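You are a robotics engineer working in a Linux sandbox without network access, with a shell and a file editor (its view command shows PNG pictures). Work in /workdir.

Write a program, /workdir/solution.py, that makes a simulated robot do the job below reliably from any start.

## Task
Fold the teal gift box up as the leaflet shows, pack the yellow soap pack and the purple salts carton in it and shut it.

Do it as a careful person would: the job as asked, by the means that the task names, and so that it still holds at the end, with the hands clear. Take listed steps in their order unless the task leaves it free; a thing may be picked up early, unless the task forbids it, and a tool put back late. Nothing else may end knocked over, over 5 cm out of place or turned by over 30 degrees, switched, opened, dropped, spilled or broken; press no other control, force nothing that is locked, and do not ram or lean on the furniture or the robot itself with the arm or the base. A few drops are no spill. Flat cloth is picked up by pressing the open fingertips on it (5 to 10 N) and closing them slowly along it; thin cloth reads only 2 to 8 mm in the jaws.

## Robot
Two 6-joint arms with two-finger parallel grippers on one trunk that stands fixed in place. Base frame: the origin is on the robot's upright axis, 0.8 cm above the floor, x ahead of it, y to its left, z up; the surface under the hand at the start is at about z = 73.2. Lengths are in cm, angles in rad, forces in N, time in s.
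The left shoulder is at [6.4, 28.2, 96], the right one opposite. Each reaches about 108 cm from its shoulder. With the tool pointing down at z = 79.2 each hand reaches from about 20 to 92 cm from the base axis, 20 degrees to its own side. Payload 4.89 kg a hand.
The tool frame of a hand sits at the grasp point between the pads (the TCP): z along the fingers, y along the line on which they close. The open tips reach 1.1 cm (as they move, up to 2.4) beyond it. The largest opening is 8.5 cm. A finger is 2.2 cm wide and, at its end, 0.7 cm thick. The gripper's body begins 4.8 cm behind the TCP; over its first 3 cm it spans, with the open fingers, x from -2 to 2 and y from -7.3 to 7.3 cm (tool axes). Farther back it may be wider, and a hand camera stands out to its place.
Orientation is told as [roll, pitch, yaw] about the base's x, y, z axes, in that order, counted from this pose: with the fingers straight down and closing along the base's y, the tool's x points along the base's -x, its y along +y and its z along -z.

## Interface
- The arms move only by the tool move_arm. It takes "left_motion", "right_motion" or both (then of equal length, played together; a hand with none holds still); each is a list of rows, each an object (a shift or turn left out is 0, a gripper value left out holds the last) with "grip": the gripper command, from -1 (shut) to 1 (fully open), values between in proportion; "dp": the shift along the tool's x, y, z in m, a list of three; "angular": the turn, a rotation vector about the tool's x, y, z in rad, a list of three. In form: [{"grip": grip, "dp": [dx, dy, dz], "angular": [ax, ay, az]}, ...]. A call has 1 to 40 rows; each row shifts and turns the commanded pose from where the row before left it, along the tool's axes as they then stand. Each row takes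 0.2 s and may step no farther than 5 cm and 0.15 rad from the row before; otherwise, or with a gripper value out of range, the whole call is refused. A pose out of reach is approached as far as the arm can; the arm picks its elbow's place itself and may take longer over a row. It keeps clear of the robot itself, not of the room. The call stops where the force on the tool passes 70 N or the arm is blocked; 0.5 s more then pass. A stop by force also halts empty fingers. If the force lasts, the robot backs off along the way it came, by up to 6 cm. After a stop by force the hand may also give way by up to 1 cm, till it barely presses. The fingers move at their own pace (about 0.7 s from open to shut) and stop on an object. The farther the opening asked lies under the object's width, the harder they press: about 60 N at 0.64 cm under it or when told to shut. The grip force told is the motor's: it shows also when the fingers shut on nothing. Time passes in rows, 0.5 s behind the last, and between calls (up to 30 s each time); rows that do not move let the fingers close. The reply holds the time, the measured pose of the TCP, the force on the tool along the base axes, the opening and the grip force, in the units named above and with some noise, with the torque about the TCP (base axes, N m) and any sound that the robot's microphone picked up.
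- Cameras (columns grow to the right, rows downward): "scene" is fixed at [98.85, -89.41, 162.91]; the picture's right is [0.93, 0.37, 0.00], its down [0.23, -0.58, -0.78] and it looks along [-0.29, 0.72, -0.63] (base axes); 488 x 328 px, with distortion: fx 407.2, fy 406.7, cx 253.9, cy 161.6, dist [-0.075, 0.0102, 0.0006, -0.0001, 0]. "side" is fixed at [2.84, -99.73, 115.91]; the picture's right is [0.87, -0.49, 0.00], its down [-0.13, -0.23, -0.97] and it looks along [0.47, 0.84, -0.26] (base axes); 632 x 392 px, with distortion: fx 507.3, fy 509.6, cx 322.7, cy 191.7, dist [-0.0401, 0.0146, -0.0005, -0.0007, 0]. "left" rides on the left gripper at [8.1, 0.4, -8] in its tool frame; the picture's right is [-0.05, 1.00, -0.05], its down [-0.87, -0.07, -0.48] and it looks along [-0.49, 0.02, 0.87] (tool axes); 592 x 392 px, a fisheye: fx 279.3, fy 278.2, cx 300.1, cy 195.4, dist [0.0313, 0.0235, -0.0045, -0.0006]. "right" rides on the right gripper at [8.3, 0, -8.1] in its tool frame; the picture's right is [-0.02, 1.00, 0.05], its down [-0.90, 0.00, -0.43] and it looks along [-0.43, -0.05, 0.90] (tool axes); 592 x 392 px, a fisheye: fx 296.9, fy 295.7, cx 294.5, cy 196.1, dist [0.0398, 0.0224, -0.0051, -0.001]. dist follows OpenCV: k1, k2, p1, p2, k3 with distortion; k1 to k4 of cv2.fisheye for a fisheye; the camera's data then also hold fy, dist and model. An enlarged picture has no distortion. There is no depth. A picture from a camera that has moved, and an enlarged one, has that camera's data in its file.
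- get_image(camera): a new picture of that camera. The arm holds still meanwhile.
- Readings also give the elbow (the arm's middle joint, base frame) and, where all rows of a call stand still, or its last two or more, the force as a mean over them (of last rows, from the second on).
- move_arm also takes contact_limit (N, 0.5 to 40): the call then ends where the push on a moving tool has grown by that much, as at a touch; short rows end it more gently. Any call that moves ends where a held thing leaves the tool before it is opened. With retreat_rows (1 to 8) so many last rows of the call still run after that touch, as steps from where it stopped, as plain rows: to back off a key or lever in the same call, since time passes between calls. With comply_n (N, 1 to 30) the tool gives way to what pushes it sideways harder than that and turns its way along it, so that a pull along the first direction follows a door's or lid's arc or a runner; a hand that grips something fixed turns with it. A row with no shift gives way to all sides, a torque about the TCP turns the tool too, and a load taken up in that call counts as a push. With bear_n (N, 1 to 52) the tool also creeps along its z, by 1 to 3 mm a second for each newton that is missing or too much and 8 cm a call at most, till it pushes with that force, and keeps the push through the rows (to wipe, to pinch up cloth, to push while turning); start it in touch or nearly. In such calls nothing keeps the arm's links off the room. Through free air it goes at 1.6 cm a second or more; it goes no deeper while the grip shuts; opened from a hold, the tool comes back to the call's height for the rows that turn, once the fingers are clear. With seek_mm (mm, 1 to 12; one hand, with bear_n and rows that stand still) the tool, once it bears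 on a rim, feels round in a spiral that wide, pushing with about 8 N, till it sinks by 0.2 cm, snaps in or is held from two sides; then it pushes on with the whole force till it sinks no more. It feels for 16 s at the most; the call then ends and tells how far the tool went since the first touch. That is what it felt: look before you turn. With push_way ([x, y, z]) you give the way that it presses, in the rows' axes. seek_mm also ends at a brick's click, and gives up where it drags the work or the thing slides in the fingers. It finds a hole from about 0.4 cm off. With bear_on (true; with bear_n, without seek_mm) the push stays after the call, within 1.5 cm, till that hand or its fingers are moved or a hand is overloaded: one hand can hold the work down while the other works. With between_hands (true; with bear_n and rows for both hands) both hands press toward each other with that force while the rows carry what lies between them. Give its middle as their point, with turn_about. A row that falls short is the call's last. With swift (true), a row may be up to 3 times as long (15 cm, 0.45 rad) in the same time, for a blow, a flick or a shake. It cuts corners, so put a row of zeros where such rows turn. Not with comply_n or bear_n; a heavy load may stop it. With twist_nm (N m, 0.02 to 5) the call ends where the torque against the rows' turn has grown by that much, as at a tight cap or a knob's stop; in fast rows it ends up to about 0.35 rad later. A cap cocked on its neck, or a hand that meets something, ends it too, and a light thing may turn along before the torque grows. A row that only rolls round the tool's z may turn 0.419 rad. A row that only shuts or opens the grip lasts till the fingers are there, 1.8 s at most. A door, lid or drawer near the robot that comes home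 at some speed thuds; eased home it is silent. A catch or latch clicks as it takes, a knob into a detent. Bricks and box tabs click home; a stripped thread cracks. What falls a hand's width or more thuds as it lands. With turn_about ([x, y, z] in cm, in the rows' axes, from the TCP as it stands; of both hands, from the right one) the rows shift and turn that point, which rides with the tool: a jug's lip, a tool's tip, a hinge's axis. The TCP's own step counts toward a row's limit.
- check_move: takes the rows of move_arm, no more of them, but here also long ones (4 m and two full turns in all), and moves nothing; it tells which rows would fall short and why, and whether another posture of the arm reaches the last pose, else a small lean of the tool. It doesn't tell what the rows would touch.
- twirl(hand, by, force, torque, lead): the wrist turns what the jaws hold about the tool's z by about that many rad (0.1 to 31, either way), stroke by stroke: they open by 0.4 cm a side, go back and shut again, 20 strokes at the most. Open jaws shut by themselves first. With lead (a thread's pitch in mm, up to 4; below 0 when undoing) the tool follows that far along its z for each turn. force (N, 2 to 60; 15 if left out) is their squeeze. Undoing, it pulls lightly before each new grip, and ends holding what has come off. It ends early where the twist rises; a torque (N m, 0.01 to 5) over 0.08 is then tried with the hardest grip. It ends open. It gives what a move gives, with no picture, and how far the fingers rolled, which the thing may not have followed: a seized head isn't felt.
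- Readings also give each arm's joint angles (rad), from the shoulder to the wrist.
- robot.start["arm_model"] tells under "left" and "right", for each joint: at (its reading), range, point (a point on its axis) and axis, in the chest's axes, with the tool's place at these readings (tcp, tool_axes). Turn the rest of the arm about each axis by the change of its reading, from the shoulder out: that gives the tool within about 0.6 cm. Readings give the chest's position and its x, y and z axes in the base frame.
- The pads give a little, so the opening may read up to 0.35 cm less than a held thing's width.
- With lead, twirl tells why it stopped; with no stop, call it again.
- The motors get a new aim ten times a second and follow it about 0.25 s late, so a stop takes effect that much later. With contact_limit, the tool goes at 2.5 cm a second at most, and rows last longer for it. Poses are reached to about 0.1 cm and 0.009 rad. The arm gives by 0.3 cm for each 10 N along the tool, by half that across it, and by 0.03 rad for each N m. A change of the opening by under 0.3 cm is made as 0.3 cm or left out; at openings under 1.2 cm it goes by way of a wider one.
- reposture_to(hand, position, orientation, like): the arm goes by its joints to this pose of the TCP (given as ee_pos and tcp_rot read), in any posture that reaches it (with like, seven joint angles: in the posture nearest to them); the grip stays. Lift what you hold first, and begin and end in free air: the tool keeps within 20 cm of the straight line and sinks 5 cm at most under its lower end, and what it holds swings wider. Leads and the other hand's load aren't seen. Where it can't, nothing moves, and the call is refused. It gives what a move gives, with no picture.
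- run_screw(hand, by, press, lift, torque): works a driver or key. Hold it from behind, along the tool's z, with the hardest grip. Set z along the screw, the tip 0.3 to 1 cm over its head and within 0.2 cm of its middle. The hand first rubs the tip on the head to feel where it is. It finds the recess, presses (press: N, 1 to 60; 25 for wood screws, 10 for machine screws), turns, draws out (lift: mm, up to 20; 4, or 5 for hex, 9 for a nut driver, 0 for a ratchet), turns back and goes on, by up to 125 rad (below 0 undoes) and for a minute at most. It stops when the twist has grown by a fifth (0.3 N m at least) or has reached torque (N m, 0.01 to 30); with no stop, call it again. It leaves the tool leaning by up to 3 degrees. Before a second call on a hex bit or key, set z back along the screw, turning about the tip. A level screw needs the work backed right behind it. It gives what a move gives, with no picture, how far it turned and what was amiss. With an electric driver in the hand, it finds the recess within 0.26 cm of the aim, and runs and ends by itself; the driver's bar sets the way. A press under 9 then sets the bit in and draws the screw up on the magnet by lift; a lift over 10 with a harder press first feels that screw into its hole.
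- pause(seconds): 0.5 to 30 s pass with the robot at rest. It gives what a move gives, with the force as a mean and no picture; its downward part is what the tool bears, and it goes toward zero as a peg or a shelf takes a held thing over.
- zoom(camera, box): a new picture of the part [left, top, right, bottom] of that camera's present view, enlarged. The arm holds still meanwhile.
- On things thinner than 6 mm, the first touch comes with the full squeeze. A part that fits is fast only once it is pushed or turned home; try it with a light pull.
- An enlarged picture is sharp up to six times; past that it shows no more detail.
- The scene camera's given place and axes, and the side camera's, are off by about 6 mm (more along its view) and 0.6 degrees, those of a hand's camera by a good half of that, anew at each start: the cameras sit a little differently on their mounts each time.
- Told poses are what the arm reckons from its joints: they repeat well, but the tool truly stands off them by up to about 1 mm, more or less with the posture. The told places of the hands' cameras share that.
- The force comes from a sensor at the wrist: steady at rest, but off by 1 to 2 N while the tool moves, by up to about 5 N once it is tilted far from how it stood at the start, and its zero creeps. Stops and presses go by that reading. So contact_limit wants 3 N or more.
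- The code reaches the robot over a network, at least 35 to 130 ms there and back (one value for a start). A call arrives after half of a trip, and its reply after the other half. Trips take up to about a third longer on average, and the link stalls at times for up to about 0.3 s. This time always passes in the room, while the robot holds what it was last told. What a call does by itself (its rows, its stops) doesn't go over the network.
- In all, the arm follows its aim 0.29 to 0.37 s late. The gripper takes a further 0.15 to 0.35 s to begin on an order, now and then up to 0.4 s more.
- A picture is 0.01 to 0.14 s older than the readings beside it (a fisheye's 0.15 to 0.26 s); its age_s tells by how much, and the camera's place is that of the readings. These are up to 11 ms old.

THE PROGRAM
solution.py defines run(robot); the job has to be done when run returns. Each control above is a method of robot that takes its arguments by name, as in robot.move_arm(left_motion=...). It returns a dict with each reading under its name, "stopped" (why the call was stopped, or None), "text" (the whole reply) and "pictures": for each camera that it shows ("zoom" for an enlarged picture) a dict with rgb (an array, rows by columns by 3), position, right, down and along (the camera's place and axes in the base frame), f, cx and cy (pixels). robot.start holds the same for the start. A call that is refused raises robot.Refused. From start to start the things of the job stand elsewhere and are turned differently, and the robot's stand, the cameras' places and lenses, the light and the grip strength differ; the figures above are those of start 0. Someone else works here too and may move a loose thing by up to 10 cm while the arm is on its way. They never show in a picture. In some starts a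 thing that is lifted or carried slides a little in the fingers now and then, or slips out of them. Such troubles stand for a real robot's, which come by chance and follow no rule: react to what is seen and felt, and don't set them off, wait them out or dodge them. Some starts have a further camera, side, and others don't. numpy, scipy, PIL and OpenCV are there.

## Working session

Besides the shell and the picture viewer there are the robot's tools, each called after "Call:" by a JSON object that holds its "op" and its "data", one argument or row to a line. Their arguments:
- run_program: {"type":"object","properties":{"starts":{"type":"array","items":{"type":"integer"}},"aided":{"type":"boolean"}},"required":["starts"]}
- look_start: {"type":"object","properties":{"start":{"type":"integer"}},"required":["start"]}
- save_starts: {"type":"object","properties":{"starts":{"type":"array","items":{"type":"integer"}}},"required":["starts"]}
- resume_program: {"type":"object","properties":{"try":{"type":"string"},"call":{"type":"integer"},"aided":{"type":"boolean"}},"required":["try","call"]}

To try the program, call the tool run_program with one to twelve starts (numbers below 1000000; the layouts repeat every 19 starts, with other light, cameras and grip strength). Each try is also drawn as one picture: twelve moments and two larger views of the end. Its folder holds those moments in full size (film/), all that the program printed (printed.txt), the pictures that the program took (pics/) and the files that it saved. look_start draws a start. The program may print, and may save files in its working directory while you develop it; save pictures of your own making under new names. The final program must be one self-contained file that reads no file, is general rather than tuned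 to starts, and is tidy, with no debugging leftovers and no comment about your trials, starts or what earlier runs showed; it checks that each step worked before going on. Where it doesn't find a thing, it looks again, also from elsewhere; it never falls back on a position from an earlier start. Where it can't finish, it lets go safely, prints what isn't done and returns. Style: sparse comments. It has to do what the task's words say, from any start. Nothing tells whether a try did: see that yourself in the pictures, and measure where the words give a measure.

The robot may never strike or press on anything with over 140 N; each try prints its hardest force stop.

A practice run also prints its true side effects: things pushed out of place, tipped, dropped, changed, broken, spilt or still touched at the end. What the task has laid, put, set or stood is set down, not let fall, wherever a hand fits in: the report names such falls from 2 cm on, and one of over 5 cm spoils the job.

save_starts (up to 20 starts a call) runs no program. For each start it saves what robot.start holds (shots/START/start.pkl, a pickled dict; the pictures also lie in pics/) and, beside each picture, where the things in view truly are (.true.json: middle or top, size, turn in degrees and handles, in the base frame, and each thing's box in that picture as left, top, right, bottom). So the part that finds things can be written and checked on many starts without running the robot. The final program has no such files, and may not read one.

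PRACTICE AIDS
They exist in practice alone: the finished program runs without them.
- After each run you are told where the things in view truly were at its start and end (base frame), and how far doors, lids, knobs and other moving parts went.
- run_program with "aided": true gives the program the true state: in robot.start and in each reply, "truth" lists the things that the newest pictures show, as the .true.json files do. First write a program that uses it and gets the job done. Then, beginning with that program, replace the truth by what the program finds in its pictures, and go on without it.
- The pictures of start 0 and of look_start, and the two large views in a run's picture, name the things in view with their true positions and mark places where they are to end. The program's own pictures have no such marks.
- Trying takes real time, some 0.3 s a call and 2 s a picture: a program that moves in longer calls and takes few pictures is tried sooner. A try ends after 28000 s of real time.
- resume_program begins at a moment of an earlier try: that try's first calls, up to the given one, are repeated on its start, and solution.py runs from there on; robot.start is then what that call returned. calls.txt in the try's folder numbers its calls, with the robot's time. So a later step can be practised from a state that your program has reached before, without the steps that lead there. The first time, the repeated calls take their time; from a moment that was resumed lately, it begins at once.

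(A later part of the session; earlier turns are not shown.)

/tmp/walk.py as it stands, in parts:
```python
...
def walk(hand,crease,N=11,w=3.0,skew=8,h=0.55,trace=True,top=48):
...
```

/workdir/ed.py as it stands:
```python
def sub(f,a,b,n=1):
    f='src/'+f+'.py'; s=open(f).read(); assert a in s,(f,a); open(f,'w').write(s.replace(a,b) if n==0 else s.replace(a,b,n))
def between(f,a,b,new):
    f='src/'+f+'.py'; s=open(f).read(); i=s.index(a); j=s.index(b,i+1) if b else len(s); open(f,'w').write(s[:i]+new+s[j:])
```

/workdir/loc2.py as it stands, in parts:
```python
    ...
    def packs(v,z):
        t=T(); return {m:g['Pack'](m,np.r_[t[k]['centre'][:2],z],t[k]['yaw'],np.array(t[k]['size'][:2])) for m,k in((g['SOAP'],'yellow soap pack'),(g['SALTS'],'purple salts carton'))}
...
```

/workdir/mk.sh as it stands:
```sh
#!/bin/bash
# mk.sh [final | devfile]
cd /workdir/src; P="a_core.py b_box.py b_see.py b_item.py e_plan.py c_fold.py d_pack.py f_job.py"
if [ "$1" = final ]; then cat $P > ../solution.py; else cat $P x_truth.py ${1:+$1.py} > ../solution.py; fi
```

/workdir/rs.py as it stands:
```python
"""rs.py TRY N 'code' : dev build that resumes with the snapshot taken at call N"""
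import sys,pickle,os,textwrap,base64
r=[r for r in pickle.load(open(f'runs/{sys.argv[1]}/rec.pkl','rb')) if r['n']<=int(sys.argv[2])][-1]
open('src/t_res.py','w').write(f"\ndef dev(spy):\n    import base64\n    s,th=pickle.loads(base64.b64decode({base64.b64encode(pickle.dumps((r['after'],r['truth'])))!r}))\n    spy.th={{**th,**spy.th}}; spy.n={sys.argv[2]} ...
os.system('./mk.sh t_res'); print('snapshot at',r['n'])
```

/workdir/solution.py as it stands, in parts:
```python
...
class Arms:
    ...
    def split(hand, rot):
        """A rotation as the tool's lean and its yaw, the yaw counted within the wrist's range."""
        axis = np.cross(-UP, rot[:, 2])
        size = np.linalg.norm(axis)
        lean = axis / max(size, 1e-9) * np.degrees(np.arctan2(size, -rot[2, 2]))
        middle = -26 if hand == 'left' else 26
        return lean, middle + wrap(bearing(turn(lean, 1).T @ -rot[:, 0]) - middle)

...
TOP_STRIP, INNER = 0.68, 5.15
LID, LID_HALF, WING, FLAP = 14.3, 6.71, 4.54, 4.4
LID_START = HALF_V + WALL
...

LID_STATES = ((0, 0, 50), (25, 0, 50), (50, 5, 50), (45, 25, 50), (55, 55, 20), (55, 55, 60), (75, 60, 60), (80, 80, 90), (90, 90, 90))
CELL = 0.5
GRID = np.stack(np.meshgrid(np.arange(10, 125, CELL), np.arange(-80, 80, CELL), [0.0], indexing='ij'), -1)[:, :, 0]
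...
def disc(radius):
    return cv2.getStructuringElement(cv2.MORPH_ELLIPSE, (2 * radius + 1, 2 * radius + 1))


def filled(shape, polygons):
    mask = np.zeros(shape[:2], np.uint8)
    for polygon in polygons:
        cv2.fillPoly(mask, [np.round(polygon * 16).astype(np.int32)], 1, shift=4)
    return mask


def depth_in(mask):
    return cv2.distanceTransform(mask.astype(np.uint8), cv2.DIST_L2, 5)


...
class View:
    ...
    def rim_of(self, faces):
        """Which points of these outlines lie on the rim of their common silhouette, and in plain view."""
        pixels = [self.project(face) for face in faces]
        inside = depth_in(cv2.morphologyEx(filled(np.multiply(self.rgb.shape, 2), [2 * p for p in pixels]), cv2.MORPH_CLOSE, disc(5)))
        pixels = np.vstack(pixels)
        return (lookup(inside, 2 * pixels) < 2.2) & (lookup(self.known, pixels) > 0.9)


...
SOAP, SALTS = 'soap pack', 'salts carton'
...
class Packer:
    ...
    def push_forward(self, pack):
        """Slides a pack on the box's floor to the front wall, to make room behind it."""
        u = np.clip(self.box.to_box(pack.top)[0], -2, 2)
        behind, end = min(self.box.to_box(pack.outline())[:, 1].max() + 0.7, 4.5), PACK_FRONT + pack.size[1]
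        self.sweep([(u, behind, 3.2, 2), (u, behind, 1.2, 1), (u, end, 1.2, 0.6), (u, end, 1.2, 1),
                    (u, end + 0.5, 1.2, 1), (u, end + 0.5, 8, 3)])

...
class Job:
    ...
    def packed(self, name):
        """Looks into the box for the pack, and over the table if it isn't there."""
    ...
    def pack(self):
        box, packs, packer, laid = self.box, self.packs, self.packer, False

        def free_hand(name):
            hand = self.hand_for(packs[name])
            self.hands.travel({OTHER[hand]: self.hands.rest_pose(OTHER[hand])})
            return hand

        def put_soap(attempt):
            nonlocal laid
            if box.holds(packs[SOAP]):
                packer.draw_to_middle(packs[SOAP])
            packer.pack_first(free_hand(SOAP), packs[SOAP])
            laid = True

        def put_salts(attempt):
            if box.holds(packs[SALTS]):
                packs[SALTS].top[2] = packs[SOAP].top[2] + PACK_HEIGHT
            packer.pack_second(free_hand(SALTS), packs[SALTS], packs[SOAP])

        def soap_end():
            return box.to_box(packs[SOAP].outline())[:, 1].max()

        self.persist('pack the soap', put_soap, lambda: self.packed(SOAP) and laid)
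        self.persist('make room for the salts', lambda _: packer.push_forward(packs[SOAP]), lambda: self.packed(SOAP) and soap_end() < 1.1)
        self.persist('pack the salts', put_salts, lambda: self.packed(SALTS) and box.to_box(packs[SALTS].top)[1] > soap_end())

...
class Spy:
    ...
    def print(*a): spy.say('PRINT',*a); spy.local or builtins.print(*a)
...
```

Call:
{"op": "run_program", "data": {
  "starts": [87,18,19,3,17,71],
  "aided": true
}}

```text
start 87: the program ran to its end; ended at 642 s after 307 calls; force stops 0; side effects: gift salts was dropped, not set down; yellow soap pack was let fall 4 cm into its place; purple salts carton was let fall 6 cm into its place; picture: runs/058_start87/film.png
truly, at the start (base frame, cm): teal gift box middle [56.3, 9.0, 74.3], turned 85.0 degrees; yellow soap pack middle [67.4, 25.3, 75.1], turned -4.0 degrees; teal gift box inside top [56.2, 9.0, 74.5], turned 85.0 degrees; purple salts carton middle [52.6, -42.6, 75.1], turned 3.0 degrees; towel middle [81.6, 37.5, 76.8], its own corners [[81.6, 28.2, 74.5], [87.7, 36.6, 74.5], [87.4, 48.4, 74.5], [75.8, 30.0, 77.5]], 20% lying open; teal gift box right side middle [57.2, 18.8, 74.3], turned to -0.0 degrees (shut 90.0, open 0.0); teal gift box right front ear middle [67.4, 17.8, 74.3], turned to -0.0 degrees (shut 90.0, open 0.0); teal gift box right back ear middle [47.0, 19.7, 74.3], turned to 0.0 degrees (shut 90.0, open 0.0); teal gift box front wall middle [66.6, 8.0, 74.3], turned to -0.0 degrees (shut 90.0, open 0.0); teal gift box wall top middle [69.6, 7.8, 74.3], turned to -0.0 degrees (shut 90.0, open 0.0); teal gift box left front ear middle [65.6, -1.7, 74.3], turned to -0.0 degrees (shut 90.0, open 0.0); teal gift box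 inner wall middle [72.5, 7.5, 74.3], turned to 0.0 degrees (shut 90.0, open 0.0); teal gift box left side middle [55.4, -0.8, 74.3], turned to -0.0 degrees (shut 90.0, open 0.0); teal gift box back wall middle [46.0, 10.0, 74.3], turned to -0.0 degrees (shut 90.0, open 0.0); teal gift box right lid wing middle [36.8, 19.6, 74.3], turned to 0.0 degrees (shut 90.0, open 0.0); gift box leaflet middle [94.6, -8.4, 87.5], turned -93.0 degrees
truly, at the end (base frame, cm): teal gift box middle [55.2, -13.9, 74.3], turned 2.0 degrees; yellow soap pack middle [55.4, -16.7, 75.4], turned 2.0 degrees; teal gift box inside top [55.2, -13.8, 74.5], turned 2.0 degrees; purple salts carton middle [55.3, -10.2, 75.4], turned 3.0 degrees; teal gift box wall top middle [55.5, -21.3, 79.7], turned to 88.4 degrees (shut 90.0, open 0.0); teal gift box left back ear middle [50.8, -6.7, 77.0], turned to 89.5 degrees (shut 90.0, open 0.0); teal gift box left front ear middle [51.2, -21.4, 77.0], turned to 89.6 degrees (shut 90.0, open 0.0); teal gift box back wall middle [55.0, -6.2, 77.0], turned to 87.8 degrees (shut 90.0, open 0.0); teal gift box front wall middle [55.5, -21.6, 77.0], turned to 89.5 degrees (shut 90.0, open 0.0); teal gift box inner wall middle [55.4, -20.9, 77.0], turned to 90.8 degrees (shut 90.0, open 0.0); teal gift box left lid wing middle [48.7, -13.7, 77.3], turned to 95.1 degrees (shut 90.0, open 0.0); teal gift box lid flap middle [55.4, -20.4, 76.8], turned to 84.9 degrees (shut 90.0, open 0.0); teal gift box left side middle [48.1, -14.2, 77.0], turned to 89.7 degrees (shut 90.0, open 0.0); teal gift box lid middle [55.2, -13.2, 79.3], turned to 94.8 degrees (shut 90.0, open 0.0); teal gift box right back ear middle [59.2, -6.5, 77.0], turned to 89.5 degrees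 (shut 90.0, open 0.0); teal gift box right front ear middle [59.7, -21.1, 77.0], turned to 89.6 degrees (shut 90.0, open 0.0)
truly, parts that move: teal gift box right side turns from 90 (shut) to 0 (open) degrees: -0 at the start, -0 to 157.8 on the way, 89.7 at the end; teal gift box right front ear turns from 90 (shut) to 0 (open) degrees: -0 at the start, -68.4 to 150.2 on the way, 89.6 at the end; teal gift box right back ear turns from 90 (shut) to 0 (open) degrees: 0 at the start, -68.4 to 148.8 on the way, 89.5 at the end; teal gift box front wall turns from 90 (shut) to 0 (open) degrees: -0 at the start, -0 to 90.5 on the way, 89.5 at the end; teal gift box wall top turns from 90 (shut) to 0 (open) degrees: -0 at the start, -0 to 89.8 on the way, 88.4 at the end; teal gift box left front ear turns from 90 (shut) to 0 (open) degrees: -0 at the start, -68.7 to 153.4 on the way, 89.6 at the end; teal gift box inner wall turns from 90 (shut) to 0 (open) degrees: 0 at the start, 0 to 132.8 on the way, 90.8 at the end; teal gift box left side turns from 90 (shut) to 0 (open) degrees: -0 at the start, -0 to 157.9 on the way, 89.7 at the end
pack the soap: test drop
pack the salts: test drop
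The box is folded, packed and shut.

start 18: the program ran to its end; ended at 683 s after 327 calls; force stops 0; side effects: none; picture: runs/058_start18/film.png
truly, at the start (base frame, cm): teal gift box middle [49.8, 6.8, 74.4], turned 162.0 degrees; yellow soap pack middle [48.9, -29.3, 75.2], turned -82.0 degrees; teal gift box inside top [49.7, 6.6, 74.6], turned 162.0 degrees; purple salts carton middle [51.2, 44.6, 75.2], turned -91.0 degrees; teal gift box left back ear middle [56.0, -6.0, 74.4], turned to 0.0 degrees (shut 90.0, open 0.0); teal gift box left lid wing middle [51.9, -15.4, 74.4], turned to 0.0 degrees (shut 90.0, open 0.0); teal gift box back wall middle [46.6, -3.1, 74.4], turned to -0.0 degrees (shut 90.0, open 0.0); teal gift box lid middle [43.7, -12.4, 74.4], turned to 0.0 degrees (shut 90.0, open 0.0); teal gift box left side middle [59.1, 3.8, 74.4], turned to -0.0 degrees (shut 90.0, open 0.0); teal gift box lid flap middle [40.9, -21.3, 74.4], turned to 0.0 degrees (shut 90.0, open 0.0); teal gift box right lid wing middle [35.3, -10.1, 74.4], turned to 0.0 degrees (shut 90.0, open 0.0); teal gift box right back ear middle [37.3, -0.1, 74.4], turned to 0.0 degrees (shut 90.0, open 0.0); towel middle [71.1, 52.9, 76.9], its own corners [[72.2, 43.6, 74.6], [77.3, 52.7, 74.6], [75.6, 64.4, 74.6], [66.3, 44.8, 77.6]], 20% lying open; teal gift box inner wall middle [54.7, 22.3, 74.4], turned to 0.0 degrees (shut 90.0, open 0.0); teal gift box left front ear middle [62.2, 13.6, 74.4], turned to -0.0 degrees (shut 90.0, open 0.0); teal gift box right side middle [40.4, 9.7, 74.4], turned to -0.0 degrees (shut 90.0, open 0.0)
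truly, at the end (base frame, cm): teal gift box middle [49.8, 14.8, 74.4], turned -178.0 degrees; yellow soap pack middle [49.7, 17.5, 75.5], turned 2.0 degrees; teal gift box inside top [49.9, 14.6, 74.6], turned -178.0 degrees; purple salts carton middle [49.8, 12.3, 75.5], turned -179.0 degrees; teal gift box wall top middle [49.6, 22.1, 79.8], turned to 88.2 degrees (shut 90.0, open 0.0); teal gift box right back ear middle [45.8, 7.3, 77.1], turned to 89.5 degrees (shut 90.0, open 0.0); teal gift box right front ear middle [45.4, 22.0, 77.1], turned to 89.6 degrees (shut 90.0, open 0.0); teal gift box back wall middle [50.1, 7.1, 77.1], turned to 88.9 degrees (shut 90.0, open 0.0); teal gift box front wall middle [49.6, 22.5, 77.1], turned to 89.5 degrees (shut 90.0, open 0.0); teal gift box inner wall middle [49.6, 21.8, 77.1], turned to 91.1 degrees (shut 90.0, open 0.0); teal gift box right lid wing middle [43.4, 14.2, 77.4], turned to 95.4 degrees (shut 90.0, open 0.0); teal gift box lid flap middle [49.7, 21.3, 76.9], turned to 86.2 degrees (shut 90.0, open 0.0); teal gift box right side middle [42.7, 14.6, 77.1], turned to 89.6 degrees (shut 90.0, open 0.0); teal gift box lid middle [49.9, 14.2, 79.4], turned to 93.7 degrees (shut 90.0, open 0.0); teal gift box left back ear middle [54.3, 7.6, 77.1], turned to 89.5 degrees (shut 90.0, open 0.0); teal gift box left front ear middle [53.9, 22.2, 77.1], turned to 89.6 degrees (shut 90.0, open 0.0)
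truly, parts that move: teal gift box left back ear turns from 90 (shut) to 0 (open) degrees: 0 at the start, -71.8 to 149 on the way, 89.5 at the end; teal gift box left lid wing turns from 90 (shut) to 0 (open) degrees: 0 at the start, 0 to 162 on the way, 96.1 at the end; teal gift box back wall turns from 90 (shut) to 0 (open) degrees: -0 at the start, -1.3 to 90.5 on the way, 88.9 at the end; teal gift box lid turns from 90 (shut) to 0 (open) degrees: 0 at the start, -1 to 93.7 on the way, 93.7 at the end; teal gift box left side turns from 90 (shut) to 0 (open) degrees: -0 at the start, -0 to 158.9 on the way, 89.6 at the end; teal gift box lid flap turns from 90 (shut) to 0 (open) degrees: 0 at the start, 0 to 106.7 on the way, 86.2 at the end; teal gift box right lid wing turns from 90 (shut) to 0 (open) degrees: 0 at the start, 0 to 160.8 on the way, 95.4 at the end; teal gift box right back ear turns from 90 (shut) to 0 (open) degrees: 0 at the start, -69.7 to 148.4 on the way, 89.5 at the end
pack the salts: test drop
The box is folded, packed and shut.

start 19: the program ran to its end; ended at 676 s after 321 calls; force stops 0; side effects: gift soap was dropped, not set down; yellow soap pack was let fall 7 cm into its place; picture: runs/058_start19/film.png
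truly, at the start (base frame, cm): teal gift box middle [67.9, 8.7, 73.4], turned 107.0 degrees; yellow soap pack middle [70.0, -27.1, 74.2], turned -119.0 degrees; teal gift box inside top [67.7, 8.7, 73.5], turned 107.0 degrees; purple salts carton middle [58.9, 42.5, 74.2], turned -157.0 degrees; teal gift box left lid wing middle [51.0, -5.7, 73.4], turned to 0.0 degrees (shut 90.0, open 0.0); teal gift box left back ear middle [61.0, -3.7, 73.4], turned to 0.0 degrees (shut 90.0, open 0.0); teal gift box lid middle [48.7, 2.7, 73.4], turned to 0.0 degrees (shut 90.0, open 0.0); teal gift box back wall middle [58.0, 5.6, 73.4], turned to -0.0 degrees (shut 90.0, open 0.0); teal gift box lid flap middle [39.8, -0.1, 73.4], turned to 0.0 degrees (shut 90.0, open 0.0); teal gift box left side middle [70.8, -0.6, 73.4], turned to -0.0 degrees (shut 90.0, open 0.0); teal gift box right lid wing middle [45.8, 10.9, 73.4], turned to 0.0 degrees (shut 90.0, open 0.0); teal gift box right side middle [64.9, 18.1, 73.4], turned to -0.0 degrees (shut 90.0, open 0.0); teal gift box right back ear middle [55.2, 15.0, 73.4], turned to 0.0 degrees (shut 90.0, open 0.0); teal gift box right front ear middle [74.7, 21.1, 73.4], turned to -0.0 degrees (shut 90.0, open 0.0); teal gift box left front ear middle [80.6, 2.4, 73.4], turned to -0.0 degrees (shut 90.0, open 0.0); teal gift box front wall middle [77.7, 11.8, 73.4], turned to -0.0 degrees (shut 90.0, open 0.0)
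truly, at the end (base frame, cm): teal gift box middle [54.9, 9.5, 73.4], turned -178.0 degrees; yellow soap pack middle [54.7, 11.8, 74.5], turned -178.0 degrees; teal gift box inside top [54.9, 9.3, 73.5], turned -178.0 degrees; purple salts carton middle [54.9, 6.1, 74.5], turned -178.0 degrees; teal gift box wall top middle [54.7, 16.8, 78.7], turned to 87.7 degrees (shut 90.0, open 0.0); teal gift box right back ear middle [50.9, 2.0, 76.0], turned to 89.5 degrees (shut 90.0, open 0.0); teal gift box right front ear middle [50.5, 16.7, 76.0], turned to 89.6 degrees (shut 90.0, open 0.0); teal gift box back wall middle [55.2, 1.7, 76.0], turned to 87.8 degrees (shut 90.0, open 0.0); teal gift box front wall middle [54.7, 17.2, 76.0], turned to 89.5 degrees (shut 90.0, open 0.0); teal gift box right lid wing middle [48.4, 8.8, 76.3], turned to 95.2 degrees (shut 90.0, open 0.0); teal gift box inner wall middle [54.7, 16.4, 76.1], turned to 91.6 degrees (shut 90.0, open 0.0); teal gift box right side middle [47.7, 9.2, 76.0], turned to 89.7 degrees (shut 90.0, open 0.0); teal gift box lid flap middle [54.7, 16.0, 75.8], turned to 84.9 degrees (shut 90.0, open 0.0); teal gift box lid middle [54.9, 8.8, 78.3], turned to 94.8 degrees (shut 90.0, open 0.0); teal gift box left back ear middle [59.4, 2.3, 76.0], turned to 89.5 degrees (shut 90.0, open 0.0); teal gift box left front ear middle [58.9, 16.9, 76.0], turned to 89.6 degrees (shut 90.0, open 0.0)
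truly, parts that move: teal gift box left lid wing turns from 90 (shut) to 0 (open) degrees: 0 at the start, 0 to 166.2 on the way, 97.1 at the end; teal gift box left back ear turns from 90 (shut) to 0 (open) degrees: 0 at the start, -72.6 to 148.5 on the way, 89.5 at the end; teal gift box lid turns from 90 (shut) to 0 (open) degrees: 0 at the start, -1.4 to 94.8 on the way, 94.8 at the end; teal gift box back wall turns from 90 (shut) to 0 (open) degrees: -0 at the start, -0.7 to 90.5 on the way, 87.8 at the end; teal gift box lid flap turns from 90 (shut) to 0 (open) degrees: 0 at the start, 0 to 96.3 on the way, 84.9 at the end; teal gift box left side turns from 90 (shut) to 0 (open) degrees: -0 at the start, -0 to 159.1 on the way, 89.7 at the end; teal gift box right lid wing turns from 90 (shut) to 0 (open) degrees: 0 at the start, 0 to 161.3 on the way, 95.2 at the end; teal gift box right side turns from 90 (shut) to 0 (open) degrees: -0 at the start, -0 to 158.1 on the way, 89.7 at the end
pack the soap: test drop
pack the salts: test drop
The box is folded, packed and shut.

start 3: the program ran to its end; ended at 611 s after 320 calls; force stops 0; side effects: gift soap was dropped, not set down; yellow soap pack was let fall 5 cm into its place; picture: runs/058_start3/film.png
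truly, at the start (base frame, cm): teal gift box middle [71.0, 6.4, 74.8], turned 103.0 degrees; yellow soap pack middle [70.8, 31.8, 75.6], turned -39.0 degrees; teal gift box inside top [70.8, 6.3, 75.0], turned 103.0 degrees; purple salts carton middle [66.6, -38.3, 75.6], turned -56.0 degrees; teal gift box right back ear middle [58.8, 13.6, 74.8], turned to 0.0 degrees (shut 90.0, open 0.0); teal gift box right side middle [68.8, 15.9, 74.8], turned to -0.0 degrees (shut 90.0, open 0.0); teal gift box right lid wing middle [49.1, 10.3, 74.8], turned to 0.0 degrees (shut 90.0, open 0.0); teal gift box back wall middle [60.9, 4.1, 74.8], turned to -0.0 degrees (shut 90.0, open 0.0); teal gift box right front ear middle [78.8, 18.2, 74.8], turned to -0.0 degrees (shut 90.0, open 0.0); teal gift box lid middle [51.3, 1.9, 74.8], turned to 0.0 degrees (shut 90.0, open 0.0); teal gift box front wall middle [81.0, 8.7, 74.8], turned to -0.0 degrees (shut 90.0, open 0.0); teal gift box wall top middle [83.9, 9.3, 74.8], turned to -0.0 degrees (shut 90.0, open 0.0); teal gift box left back ear middle [63.1, -5.5, 74.8], turned to 0.0 degrees (shut 90.0, open 0.0); teal gift box left side middle [73.1, -3.2, 74.8], turned to -0.0 degrees (shut 90.0, open 0.0); teal gift box inner wall middle [86.8, 10.0, 74.8], turned to 0.0 degrees (shut 90.0, open 0.0); teal gift box lid flap middle [42.2, -0.2, 74.8], turned to 0.0 degrees (shut 90.0, open 0.0)
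truly, at the end (base frame, cm): teal gift box middle [58.6, 10.8, 74.8], turned 180.0 degrees; yellow soap pack middle [58.3, 12.9, 75.9], turned -8.0 degrees; teal gift box inside top [58.6, 10.7, 75.0], turned 180.0 degrees; purple salts carton middle [66.4, -39.0, 75.6], turned 0.0 degrees; teal gift box left side middle [65.8, 10.8, 77.5], turned to 89.8 degrees (shut 90.0, open 0.0); teal gift box wall top middle [58.7, 18.2, 80.1], turned to 92.7 degrees (shut 90.0, open 0.0); teal gift box left lid wing middle [65.0, -9.7, 76.8], turned to 95.6 degrees (shut 90.0, open 0.0); teal gift box left front ear middle [62.9, 18.2, 77.5], turned to 89.6 degrees (shut 90.0, open 0.0); teal gift box left back ear middle [62.8, 3.3, 77.5], turned to 86.8 degrees (shut 90.0, open 0.0); teal gift box inner wall middle [58.7, 17.8, 77.5], turned to 86.5 degrees (shut 90.0, open 0.0); teal gift box front wall middle [58.7, 18.5, 77.5], turned to 89.5 degrees (shut 90.0, open 0.0); teal gift box lid flap middle [58.4, -17.8, 76.5], turned to 51.0 degrees (shut 90.0, open 0.0); teal gift box lid middle [58.5, -9.3, 74.8], turned to 0.0 degrees (shut 90.0, open 0.0); teal gift box right front ear middle [54.5, 18.2, 77.5], turned to 89.6 degrees (shut 90.0, open 0.0); teal gift box right back ear middle [54.3, 3.4, 77.5], turned to 86.8 degrees (shut 90.0, open 0.0); teal gift box right side middle [51.5, 10.9, 77.5], turned to 89.8 degrees (shut 90.0, open 0.0)
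truly, parts that move: teal gift box right back ear turns from 90 (shut) to 0 (open) degrees: 0 at the start, -70.8 to 149.3 on the way, 86.8 at the end; teal gift box right side turns from 90 (shut) to 0 (open) degrees: -0 at the start, -0 to 158.6 on the way, 89.8 at the end; teal gift box right lid wing turns from 90 (shut) to 0 (open) degrees: 0 at the start, 0 to 161.1 on the way, 95.5 at the end; teal gift box back wall turns from 90 (shut) to 0 (open) degrees: -0 at the start, -1.3 to -0 on the way, -0 at the end; teal gift box right front ear turns from 90 (shut) to 0 (open) degrees: -0 at the start, -70.9 to 152.8 on the way, 89.6 at the end; teal gift box lid turns from 90 (shut) to 0 (open) degrees: 0 at the start, -0.3 to 0.3 on the way, 0 at the end; teal gift box front wall turns from 90 (shut) to 0 (open) degrees: -0 at the start, -0 to 90.6 on the way, 89.5 at the end; teal gift box wall top turns from 90 (shut) to 0 (open) degrees: -0 at the start, -0 to 94.8 on the way, 92.7 at the end
pack the soap: test drop
pack the soap: the fingers met something beside the soap pack
pack the soap: the fingers met something beside the soap pack
pack the soap: the fingers met something beside the soap pack
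pack the soap: the fingers met something beside the soap pack
Stopped: could not pack the soap. Not done: pack the soap and the salts; shut the lid.

start 17: the program ran to its end; ended at 727 s after 372 calls; force stops 0; side effects: purple salts carton was let fall 5 cm into its place; picture: runs/058_start17/film.png
truly, at the start (base frame, cm): teal gift box middle [65.7, 1.5, 74.5], turned 0.0 degrees; yellow soap pack middle [55.1, 37.6, 75.3], turned -71.0 degrees; teal gift box inside top [65.7, 1.7, 74.7], turned 0.0 degrees; purple salts carton middle [57.9, -28.4, 75.3], turned -80.0 degrees; teal gift box left lid wing middle [56.9, 21.9, 74.5], turned to 0.0 degrees (shut 90.0, open 0.0); teal gift box lid middle [65.6, 21.6, 74.5], turned to 0.0 degrees (shut 90.0, open 0.0); teal gift box lid flap middle [65.6, 30.9, 74.5], turned to 0.0 degrees (shut 90.0, open 0.0); teal gift box left back ear middle [55.9, 11.7, 74.5], turned to 0.0 degrees (shut 90.0, open 0.0); teal gift box back wall middle [65.7, 11.8, 74.5], turned to -0.0 degrees (shut 90.0, open 0.0); teal gift box left front ear middle [56.0, -8.8, 74.5], turned to -0.0 degrees (shut 90.0, open 0.0); teal gift box right lid wing middle [74.3, 22.0, 74.5], turned to 0.0 degrees (shut 90.0, open 0.0); teal gift box inner wall middle [65.8, -14.8, 74.5], turned to 0.0 degrees (shut 90.0, open 0.0); teal gift box wall top middle [65.8, -11.8, 74.5], turned to -0.0 degrees (shut 90.0, open 0.0); teal gift box front wall middle [65.8, -8.8, 74.5], turned to -0.0 degrees (shut 90.0, open 0.0); teal gift box right back ear middle [75.5, 11.8, 74.5], turned to 0.0 degrees (shut 90.0, open 0.0); teal gift box left side middle [55.9, 1.4, 74.5], turned to -0.0 degrees (shut 90.0, open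 0.0)
truly, at the end (base frame, cm): teal gift box middle [51.1, -6.8, 74.5], turned -1.0 degrees; yellow soap pack middle [51.1, -9.4, 75.6], turned -1.0 degrees; teal gift box inside top [51.1, -6.7, 74.7], turned -1.0 degrees; purple salts carton middle [51.1, -3.8, 75.6], turned -1.0 degrees; teal gift box wall top middle [51.0, -14.2, 79.9], turned to 89.3 degrees (shut 90.0, open 0.0); teal gift box left front ear middle [46.8, -14.1, 77.2], turned to 89.6 degrees (shut 90.0, open 0.0); teal gift box left back ear middle [47.0, 0.6, 77.2], turned to 89.5 degrees (shut 90.0, open 0.0); teal gift box front wall middle [51.0, -14.5, 77.2], turned to 89.5 degrees (shut 90.0, open 0.0); teal gift box back wall middle [51.2, 0.9, 77.2], turned to 88.3 degrees (shut 90.0, open 0.0); teal gift box inner wall middle [51.0, -13.8, 77.2], turned to 89.9 degrees (shut 90.0, open 0.0); teal gift box left lid wing middle [44.6, -6.3, 77.5], turned to 95.3 degrees (shut 90.0, open 0.0); teal gift box lid flap middle [51.0, -13.4, 77.0], turned to 85.5 degrees (shut 90.0, open 0.0); teal gift box left side middle [43.9, -6.7, 77.2], turned to 89.7 degrees (shut 90.0, open 0.0); teal gift box lid middle [51.1, -6.2, 79.5], turned to 94.4 degrees (shut 90.0, open 0.0); teal gift box right front ear middle [55.2, -14.2, 77.2], turned to 89.6 degrees (shut 90.0, open 0.0); teal gift box right back ear middle [55.5, 0.5, 77.2], turned to 89.5 degrees (shut 90.0, open 0.0)
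truly, parts that move: teal gift box left lid wing turns from 90 (shut) to 0 (open) degrees: 0 at the start, 0 to 160.7 on the way, 95.3 at the end; teal gift box lid turns from 90 (shut) to 0 (open) degrees: 0 at the start, -0.5 to 94.4 on the way, 94.4 at the end; teal gift box lid flap turns from 90 (shut) to 0 (open) degrees: 0 at the start, 0 to 109.5 on the way, 85.5 at the end; teal gift box left back ear turns from 90 (shut) to 0 (open) degrees: 0 at the start, -62.1 to 148.2 on the way, 89.5 at the end; teal gift box back wall turns from 90 (shut) to 0 (open) degrees: -0 at the start, -1.3 to 90.5 on the way, 88.3 at the end; teal gift box left front ear turns from 90 (shut) to 0 (open) degrees: -0 at the start, -62.2 to 150.9 on the way, 89.6 at the end; teal gift box right lid wing turns from 90 (shut) to 0 (open) degrees: 0 at the start, 0 to 161.6 on the way, 95.8 at the end; teal gift box inner wall turns from 90 (shut) to 0 (open) degrees: 0 at the start, 0 to 127.9 on the way, 89.9 at the end
pack the soap: the left hand was stopped (stopped in row 5 (left hand): the held thing left the tool; the commanded pose is now the measured one)
pack the salts: test drop
The box is folded, packed and shut.

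start 71: the program ran to its end; ended at 711 s after 335 calls; force stops 0; side effects: gift salts was dropped, not set down; gift soap was dropped, not set down; yellow soap pack was let fall 5 cm into its place; purple salts carton was let fall 6 cm into its place; picture: runs/058_start71/film.png
truly, at the start (base frame, cm): teal gift box middle [69.7, 3.9, 74.6], turned 49.0 degrees; yellow soap pack middle [70.4, -29.0, 75.4], turned 150.0 degrees; teal gift box inside top [69.6, 4.0, 74.7], turned 49.0 degrees; purple salts carton middle [71.3, 39.5, 75.4], turned -20.0 degrees; teal gift box right lid wing middle [59.8, 23.8, 74.6], turned to 0.0 degrees (shut 90.0, open 0.0); teal gift box lid middle [54.4, 17.0, 74.6], turned to 0.0 degrees (shut 90.0, open 0.0); teal gift box lid flap middle [47.3, 23.0, 74.6], turned to 0.0 degrees (shut 90.0, open 0.0); teal gift box right back ear middle [68.3, 18.0, 74.6], turned to 0.0 degrees (shut 90.0, open 0.0); teal gift box back wall middle [61.9, 10.6, 74.6], turned to -0.0 degrees (shut 90.0, open 0.0); teal gift box left lid wing middle [48.5, 10.6, 74.6], turned to 0.0 degrees (shut 90.0, open 0.0); teal gift box left back ear middle [55.5, 3.1, 74.6], turned to 0.0 degrees (shut 90.0, open 0.0); yellow t-shirt middle [91.7, -42.0, 78.2], its own corners (two of the hem, then the upper outer ends) [[99.9, -41.2, 74.9], [92.8, -42.4, 74.9], [87.3, -31.8, 74.9], [97.5, -49.4, 74.9]], the middle of its top edge [83.2, -39.6, 75.1], 20% lying open; teal gift box right side middle [76.1, 11.4, 74.6], turned to -0.0 degrees (shut 90.0, open 0.0); teal gift box left front ear middle [71.1, -10.2, 74.6], turned to -0.0 degrees (shut 90.0, open 0.0); white washing tub middle [92.1, -41.0, 77.9], turned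 90.0 degrees; teal gift box left side middle [63.3, -3.6, 74.6], turned to -0.0 degrees (shut 90.0, open 0.0)
truly, at the end (base frame, cm): teal gift box middle [59.4, -7.7, 74.6], turned -1.0 degrees; yellow soap pack middle [59.2, -10.4, 75.7], turned 179.0 degrees; teal gift box inside top [59.4, -7.5, 74.7], turned -1.0 degrees; purple salts carton middle [60.3, -3.2, 75.7], turned 0.0 degrees; teal gift box left back ear middle [55.4, -0.2, 77.2], turned to 89.5 degrees (shut 90.0, open 0.0); teal gift box wall top middle [59.3, -15.0, 79.9], turned to 90.8 degrees (shut 90.0, open 0.0); teal gift box left front ear middle [55.0, -14.9, 77.2], turned to 89.6 degrees (shut 90.0, open 0.0); teal gift box left lid wing middle [52.9, -7.1, 77.5], turned to 94.4 degrees (shut 90.0, open 0.0); teal gift box back wall middle [59.6, 0.1, 77.2], turned to 87.8 degrees (shut 90.0, open 0.0); teal gift box left side middle [52.3, -7.5, 77.2], turned to 89.7 degrees (shut 90.0, open 0.0); teal gift box lid middle [59.5, -7.0, 79.5], turned to 94.8 degrees (shut 90.0, open 0.0); teal gift box front wall middle [59.3, -15.4, 77.2], turned to 89.5 degrees (shut 90.0, open 0.0); teal gift box inner wall middle [59.3, -14.7, 77.2], turned to 88.4 degrees (shut 90.0, open 0.0); teal gift box lid flap middle [59.3, -14.2, 77.0], turned to 84.9 degrees (shut 90.0, open 0.0); teal gift box right back ear middle [63.8, -0.4, 77.2], turned to 89.5 degrees (shut 90.0, open 0.0); teal gift box right front ear middle [63.5, -15.1, 77.2], turned to 89.6 degrees (shut 90.0, open 0.0)
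truly, parts that move: teal gift box right lid wing turns from 90 (shut) to 0 (open) degrees: 0 at the start, 0 to 161.9 on the way, 95.5 at the end; teal gift box lid turns from 90 (shut) to 0 (open) degrees: 0 at the start, -0.5 to 94.8 on the way, 94.8 at the end; teal gift box lid flap turns from 90 (shut) to 0 (open) degrees: 0 at the start, 0 to 110.6 on the way, 84.9 at the end; teal gift box right back ear turns from 90 (shut) to 0 (open) degrees: 0 at the start, -70.2 to 149.4 on the way, 89.5 at the end; teal gift box back wall turns from 90 (shut) to 0 (open) degrees: -0 at the start, -1.7 to 90.5 on the way, 87.8 at the end; teal gift box left lid wing turns from 90 (shut) to 0 (open) degrees: 0 at the start, 0 to 159.9 on the way, 94.4 at the end; teal gift box left back ear turns from 90 (shut) to 0 (open) degrees: 0 at the start, -61.1 to 149.2 on the way, 89.5 at the end; teal gift box right side turns from 90 (shut) to 0 (open) degrees: -0 at the start, -0 to 158.4 on the way, 89.7 at the end
pack the soap: test drop
pack the salts: test drop
The box is folded, packed and shut.
```

```bash
cd /workdir && for s in 19 3 71 87; do echo "--- $s"; awk '/TESTDROP/{f=1} f' runs/058_start$s/log.txt | grep -E "soap=|salts=|PRINT|TESTDROP|sweep|STOP" | sed -E 's/ t=[0-9]*//; s/ !! stopped in (row [0-9]+).*/ STOP \1/' | cut -c1-110 | head -24; done
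```

```text
--- 19
TESTDROP soap pack -3.2 limit 46.0
172 lift_in soap=53.9,12.9,74.5,176 w=6.26/0
PRINT pack the soap: test drop
183 sweep soap=54.9,9.7,74.5,176 w=4.01/0
191 squeeze soap=54.9,9.8,74.5,175 w=5.81/6
198 carry soap=54.9,9.8,81.5,175 w=5.81/23
199 carry soap=53.9,9.8,81.5,-178 TILT1 w=5.81/23
202 carry soap=54.7,9.9,75.6,-178 w=5.81/22
203 set_down soap=54.7,9.9,74.5,-178 w=5.81/23 STOP row 4
213 sweep soap=54.6,11.9,74.5,-178 w=4.01/0
229 squeeze salts=58.9,42.6,74.2,-157 w=5.13/0
244 carry salts=58.8,42.6,81.3,-157 w=5.0/3
245 carry salts=54.9,10.2,81.3,-177 w=5.0/3
TESTDROP salts carton 0.6 limit 46.0
246 lift_in salts=54.8,10.3,76.5,-176 w=6.15/0
PRINT pack the salts: test drop
261 squeeze soap=54.6,12.0,74.5,-178 salts=54.8,10.3,76.5,-175 w=5.03/0
270 carry salts=54.8,10.3,81.5,-175 w=4.96/3
271 carry salts=54.6,10.9,81.5,-178 w=4.96/4
272 settle salts=54.7,10.9,81.5,-178
274 carry salts=54.6,10.8,77.5,-178 w=4.96/4
275 set_down salts=54.6,10.8,76.5,-178 w=4.96/3
279 squeeze soap=54.6,11.9,74.5,-178 w=5.07/0
281 squeeze soap=54.6,12.0,74.5,-178 w=5.0/1
--- 3
TESTDROP soap pack -3.2 limit 36.5
243 lift_in soap=58.0,10.0,75.9,-4 w=6.2/0
PRINT pack the soap: test drop
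254 sweep soap=58.1,9.6,75.9,-3 w=4.0/0
263 pick F=90 T=91 box=58.7,7.7,-179 soap=58.1,10.9,75.9,-4 w=7.36/0 STOP row 5
PRINT pack the soap: the fingers met something beside the soap pack
264 let_go box=58.7,8.5,-179 soap=58.1,11.5,75.9,-4
273 sweep soap=58.3,11.0,75.9,-7 w=4.0/0
279 pick Lfe=90 Rfe=90 F=90 T=94 box=58.7,8.8,-179 soap=58.3,11.3,75.9,-7 w=7.36/0 STOP row 3
PRINT pack the soap: the fingers met something beside the soap pack
280 let_go box=58.6,9.4,-180 soap=58.3,11.9,75.9,-7
289 sweep soap=58.3,11.8,75.9,-8 w=4.0/0
295 pick T=93 box=58.6,9.5,-180 w=7.24/0 STOP row 3
PRINT pack the soap: the fingers met something beside the soap pack
296 let_go box=58.7,10.1,-180 soap=58.3,12.4,75.9,-8
305 sweep soap=58.3,12.2,75.9,-8 w=4.0/0
311 pick T=93 B=-1 soap=58.3,12.3,75.9,-8 lF=-1,-2,2 w=7.36/0 STOP row 3
PRINT pack the soap: the fingers met something beside the soap pack
312 let_go B=0 box=58.6,10.8,180 soap=58.3,12.9,75.9,-8
PRINT Stopped: could not pack the soap. Not done: pack the soap and the salts; shut the lid.
--- 71
TESTDROP soap pack -2 limit 40.5
198 lift_in soap=58.5,-11.0,75.7,175 w=6.16/0
PRINT pack the soap: test drop
208 sweep soap=59.3,-8.9,75.7,175 w=4.02/0
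209 travel soap=59.3,-8.8,75.7,175
216 squeeze soap=59.2,-8.9,75.7,175 w=5.34/8
223 carry soap=59.2,-8.9,82.6,175 w=5.34/21
224 carry soap=59.1,-9.0,82.6,179 w=5.34/21
227 carry soap=59.0,-9.0,76.7,179 w=5.34/21
228 set_down soap=59.0,-9.0,75.7,179 w=5.34/21 STOP row 4
237 sweep soap=58.9,-11.3,75.7,179 w=4.02/0
278 carry salts=71.3,39.5,82.4,-20 w=4.95/4
279 carry salts=59.6,-7.5,82.3,4 w=4.95/3
TESTDROP salts carton 2.5 limit 40.5
280 lift_in box=59.2,-8.7,-1 soap=58.9,-11.4,75.7,179 salts=60.4,-4.6,75.7,1 w=6.24/0
PRINT pack the salts: test drop
292 travel soap=59.0,-11.4,75.7,179 w=3.47/0
295 lift_lid lid=2 Lw=96 box=59.2,-8.7,-1 TILT1 soap=59.0,-11.4,75.8,179 TILT1 salts=60.4,-4.6,75.8,1 TILT1 lF
296 lift_lid lid=1 box=59.3,-8.7,-1 soap=59.0,-11.4,75.7,180 salts=60.4,-4.6,75.7,1 lF=-0,4,-0 rF=2,1,11
297 lift_lid lid=0 box=59.3,-8.8,-1 soap=59.0,-11.5,75.7,179 salts=60.4,-4.7,75.7,1 lF=1,-3,-2 w=0.27/75
298 lift_lid Lw=95 salts=60.5,-4.7,75.7,1 w=3.0/0
306 tuck lid=79 fl=111 box=59.3,-8.9,-1 soap=59.1,-11.5,75.7,179 lF=-0,2,9
307 tuck lid=80 fl=97 salts=60.5,-4.7,75.6,1
309 tuck lid=82 Rw=100 fl=96 box=59.4,-8.9,-1 salts=60.3,-4.4,75.6,1 lF=-5,3,29
--- 87
TESTDROP soap pack -2 limit 32.0
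196 lift_in soap=54.6,-16.0,75.4,-2 w=6.24/0
PRINT pack the soap: test drop
206 sweep soap=55.1,-13.8,75.4,-2 w=4.0/0
207 travel box=55.0,-13.6,2 soap=55.1,-13.7,75.4,-2
214 squeeze box=55.0,-13.7,2 soap=55.1,-13.8,75.4,-2 w=5.01/18
217 carry box=55.1,-13.6,2 soap=55.0,-13.8,82.2,-2 w=5.01/18
218 carry soap=55.0,-14.0,82.2,1 w=5.01/18
221 carry soap=55.2,-14.0,76.3,2 w=5.01/18
222 set_down box=55.1,-13.7,2 soap=55.2,-14.0,75.4,2 rF=1,-0,4 w=5.01/18
223 set_down soap=55.2,-13.9,75.4,2 w=5.76/0
230 hold soap=55.2,-14.0,75.4,2 lF=-1,-2,14
231 sweep soap=55.3,-16.4,75.4,2 w=4.0/0
270 carry salts=52.6,-42.6,82.3,3 w=5.01/3
271 carry salts=55.6,-12.5,82.3,7 w=5.01/3
TESTDROP salts carton 2.5 limit 32.0
272 lift_in box=55.1,-13.7,2 soap=55.3,-16.5,75.4,2 salts=55.3,-10.0,75.4,3 w=6.28/0
PRINT pack the salts: test drop
287 lift_lid lid=3 box=55.2,-13.8,2 TILT1 soap=55.4,-16.7,75.4,2 TILT1 salts=55.4,-10.1,75.5,3 TILT1 w=0.29/35
288 lift_lid salts=55.4,-10.2,75.5,3 TILT1 rF=2,-1,13
289 lift_lid lid=0 box=55.2,-13.9,2 soap=55.4,-16.6,75.4,2 salts=55.3,-10.1,75.4,4 w=0.29/35
290 lift_lid Lw=96 box=55.3,-13.8,2 salts=55.3,-10.1,75.4,3 w=3.0/0
294 swing_lid B=90 lid=48 box=55.3,-13.9,2 salts=55.4,-10.1,75.5,3 lF=2,2,2
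295 tuck T=88 lid=47 box=55.3,-14.0,2 soap=55.4,-16.7,75.4,2 salts=55.4,-10.2,75.4,3 rF=-1,-1,3
```

```bash
cd /workdir; python3 rs.py 056_start18 218 'hands.left_limit=45
job.let_go(); job.packed(SOAP); job.pack(); job.shut()'
```

```text
snapshot at 198
```

Call:
{"op": "resume_program", "data": {
  "try": "056_start18",
  "call": 218,
  "aided": true
}}

```text
start 18: the program ran to its end; ended at 723 s after 135 calls; force stops 0; side effects: none; picture: runs/059_start18/film.png
truly, at the start (base frame, cm): teal gift box middle [49.8, 6.8, 74.4], turned 162.0 degrees; yellow soap pack middle [48.9, -29.3, 75.2], turned -82.0 degrees; teal gift box inside top [49.7, 6.6, 74.6], turned 162.0 degrees; purple salts carton middle [51.2, 44.6, 75.2], turned -91.0 degrees; teal gift box left back ear middle [56.0, -6.0, 74.4], turned to 0.0 degrees (shut 90.0, open 0.0); teal gift box left lid wing middle [51.9, -15.4, 74.4], turned to 0.0 degrees (shut 90.0, open 0.0); teal gift box back wall middle [46.6, -3.1, 74.4], turned to -0.0 degrees (shut 90.0, open 0.0); teal gift box lid middle [43.7, -12.4, 74.4], turned to 0.0 degrees (shut 90.0, open 0.0); teal gift box left side middle [59.1, 3.8, 74.4], turned to -0.0 degrees (shut 90.0, open 0.0); teal gift box lid flap middle [40.9, -21.3, 74.4], turned to 0.0 degrees (shut 90.0, open 0.0); teal gift box right lid wing middle [35.3, -10.1, 74.4], turned to 0.0 degrees (shut 90.0, open 0.0); teal gift box right back ear middle [37.3, -0.1, 74.4], turned to 0.0 degrees (shut 90.0, open 0.0); towel middle [71.1, 52.9, 76.9], its own corners [[72.2, 43.6, 74.6], [77.3, 52.7, 74.6], [75.6, 64.4, 74.6], [66.3, 44.8, 77.6]], 20% lying open; teal gift box inner wall middle [54.7, 22.3, 74.4], turned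 to 0.0 degrees (shut 90.0, open 0.0); teal gift box left front ear middle [62.2, 13.6, 74.4], turned to -0.0 degrees (shut 90.0, open 0.0); teal gift box right side middle [40.4, 9.7, 74.4], turned to -0.0 degrees (shut 90.0, open 0.0)
truly, at the end (base frame, cm): teal gift box middle [49.9, 14.9, 74.4], turned -178.0 degrees; yellow soap pack middle [49.8, 17.6, 75.5], turned 2.0 degrees; teal gift box inside top [49.9, 14.7, 74.6], turned -178.0 degrees; purple salts carton middle [49.9, 12.3, 75.5], turned -178.0 degrees; teal gift box wall top middle [49.7, 22.2, 79.8], turned to 88.6 degrees (shut 90.0, open 0.0); teal gift box right back ear middle [45.9, 7.4, 77.1], turned to 89.6 degrees (shut 90.0, open 0.0); teal gift box right front ear middle [45.4, 22.1, 77.1], turned to 89.6 degrees (shut 90.0, open 0.0); teal gift box back wall middle [50.1, 7.2, 77.1], turned to 89.3 degrees (shut 90.0, open 0.0); teal gift box front wall middle [49.7, 22.6, 77.1], turned to 89.5 degrees (shut 90.0, open 0.0); teal gift box inner wall middle [49.7, 21.8, 77.1], turned to 90.6 degrees (shut 90.0, open 0.0); teal gift box right lid wing middle [43.4, 14.3, 77.4], turned to 95.5 degrees (shut 90.0, open 0.0); teal gift box lid flap middle [49.7, 21.5, 76.9], turned to 86.7 degrees (shut 90.0, open 0.0); teal gift box right side middle [42.7, 14.7, 77.1], turned to 89.6 degrees (shut 90.0, open 0.0); teal gift box lid middle [49.9, 14.3, 79.4], turned to 93.3 degrees (shut 90.0, open 0.0); teal gift box left back ear middle [54.3, 7.7, 77.1], turned to 89.6 degrees (shut 90.0, open 0.0); teal gift box left front ear middle [53.9, 22.3, 77.1], turned to 89.6 degrees (shut 90.0, open 0.0)
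truly, parts that move: teal gift box left back ear turns from 90 (shut) to 0 (open) degrees: 0 at the start, -71.2 to 148.8 on the way, 89.6 at the end; teal gift box left lid wing turns from 90 (shut) to 0 (open) degrees: 0 at the start, 0 to 161.8 on the way, 96 at the end; teal gift box back wall turns from 90 (shut) to 0 (open) degrees: -0 at the start, -1.3 to 90.5 on the way, 89.3 at the end; teal gift box lid turns from 90 (shut) to 0 (open) degrees: 0 at the start, -0.7 to 93.3 on the way, 93.3 at the end; teal gift box left side turns from 90 (shut) to 0 (open) degrees: -0 at the start, -0 to 158.7 on the way, 90.2 at the end; teal gift box lid flap turns from 90 (shut) to 0 (open) degrees: 0 at the start, 0 to 111 on the way, 86.7 at the end; teal gift box right lid wing turns from 90 (shut) to 0 (open) degrees: 0 at the start, 0 to 160.8 on the way, 95.5 at the end; teal gift box right back ear turns from 90 (shut) to 0 (open) degrees: 0 at the start, -69.8 to 147.9 on the way, 89.6 at the end
```

```bash
cd /workdir; python3 - <<'E'
import re
for f in 'a_core b_box b_see b_item e_plan c_fold d_pack f_job'.split():
    s=open(f'src/{f}.py').read().strip('\n')+'\n'
    open(f'src/{f}.py','w').write(s if f=='a_core' else '\n\n'+s)
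E
./mk.sh final; cat > lint.py <<'E'
import ast,re,collections,builtins
s=open('solution.py').read(); t=ast.parse(s)
words=collections.Counter(re.findall(r'[A-Za-z_]\w*',s))
for n in ast.walk(t):
    if isinstance(n,(ast.FunctionDef,ast.ClassDef)) and words[n.name]<2: print('unused def',n.name)
    if isinstance(n,ast.Name) and isinstance(n.ctx,ast.Store) and words[n.id]<2: print('unused name',n.id)
    if isinstance(n,ast.Attribute) and isinstance(n.ctx,ast.Store) and words[n.attr]<2: print('unused attr',n.attr)
    if isinstance(n,ast.FunctionDef):
        st={x.id for x in ast.walk(n) if isinstance(x,ast.Name) and isinstance(x.ctx,ast.Store)}|{a.arg for a in n.args.args}
        ld={x.id for x in ast.walk(n) if isinstance(x,ast.Name) and isinstance(x.ctx,ast.Load)}
        if st-ld-{'_','self'}: print('unused local',n.name,n.lineno,st-ld-{'_','self'})
defined={x.id for x in ast.walk(t) if isinstance(x,ast.Name) and isinstance(x.ctx,ast.Store)}|{x.arg for x in ast.walk(t) if isinstance(x,ast.arg)}|{x.name for x in ast.walk(t) if isinstance(x,(ast.FunctionDef,ast.ClassDef,ast.ExceptHandler))}|{(x.asname or x.name) for x in ast.walk(t) if isinstance(x,ast.alias)}|set(dir(builtins))
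print('undefined',{x.id for x in ast.walk(t) if isinstance(x,ast.Name)}-defined)
L=s.split('\n'); print(len(L),'lines; long:',[(i+1,len(l)) for i,l in enumerate(L) if len(l)>132],'blank3',len(re.findall(r'\n\n\n\n',s)), re.findall(r'truth|open\(|pickle',s))
E
python3 lint.py
```

```text
unused def run
unused name WING
unused local act 1261 {'attempt'}
unused local put_soap 1361 {'laid', 'attempt'}
unused local put_salts 1368 {'attempt'}
unused local act 1210 {'attempt'}
undefined set()
1420 lines; long: [(308, 135), (380, 134), (1377, 139)] blank3 0 []
```

```bash
cd /workdir && python3 - <<'E'
from ed import *
sub('b_box','LID, LID_HALF, WING, FLAP = 14.3, 6.71, 4.54, 4.4','LID, LID_HALF, FLAP = 14.3, 6.71, 4.4')
sub('b_see',"(55, 55, 20), (55, 55, 60), (75, 60, 60), (80, 80, 90), (90, 90, 90))","(55, 55, 20), (55, 55, 60), (75, 60, 60),\n              (80, 80, 90), (90, 90, 90))")
sub('b_see','''        inside = depth_in(cv2.morphologyEx(filled(np.multiply(self.rgb.shape, 2), [2 * p for p in pixels]), cv2.MORPH_CLOSE, disc(5)))
''','''        silhouette = filled(np.multiply(self.rgb.shape, 2), [2 * p for p in pixels])
        inside = depth_in(cv2.morphologyEx(silhouette, cv2.MORPH_CLOSE, disc(5)))
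''')
sub('f_job','''lambda _: packer.push_forward(packs[SOAP]), lambda: self.packed(SOAP) and soap_end() < 1.1)''','''lambda _: packer.push_forward(packs[SOAP]),
                     lambda: self.packed(SOAP) and soap_end() < 1.1)''')
E
./mk.sh final; python3 lint.py; cp solution.py final_v1.py
```

```text
unused def run
unused local act 1263 {'attempt'}
unused local put_soap 1363 {'attempt', 'laid'}
unused local put_salts 1370 {'attempt'}
unused local act 1212 {'attempt'}
undefined set()
1423 lines; long: [] blank3 0 []
```

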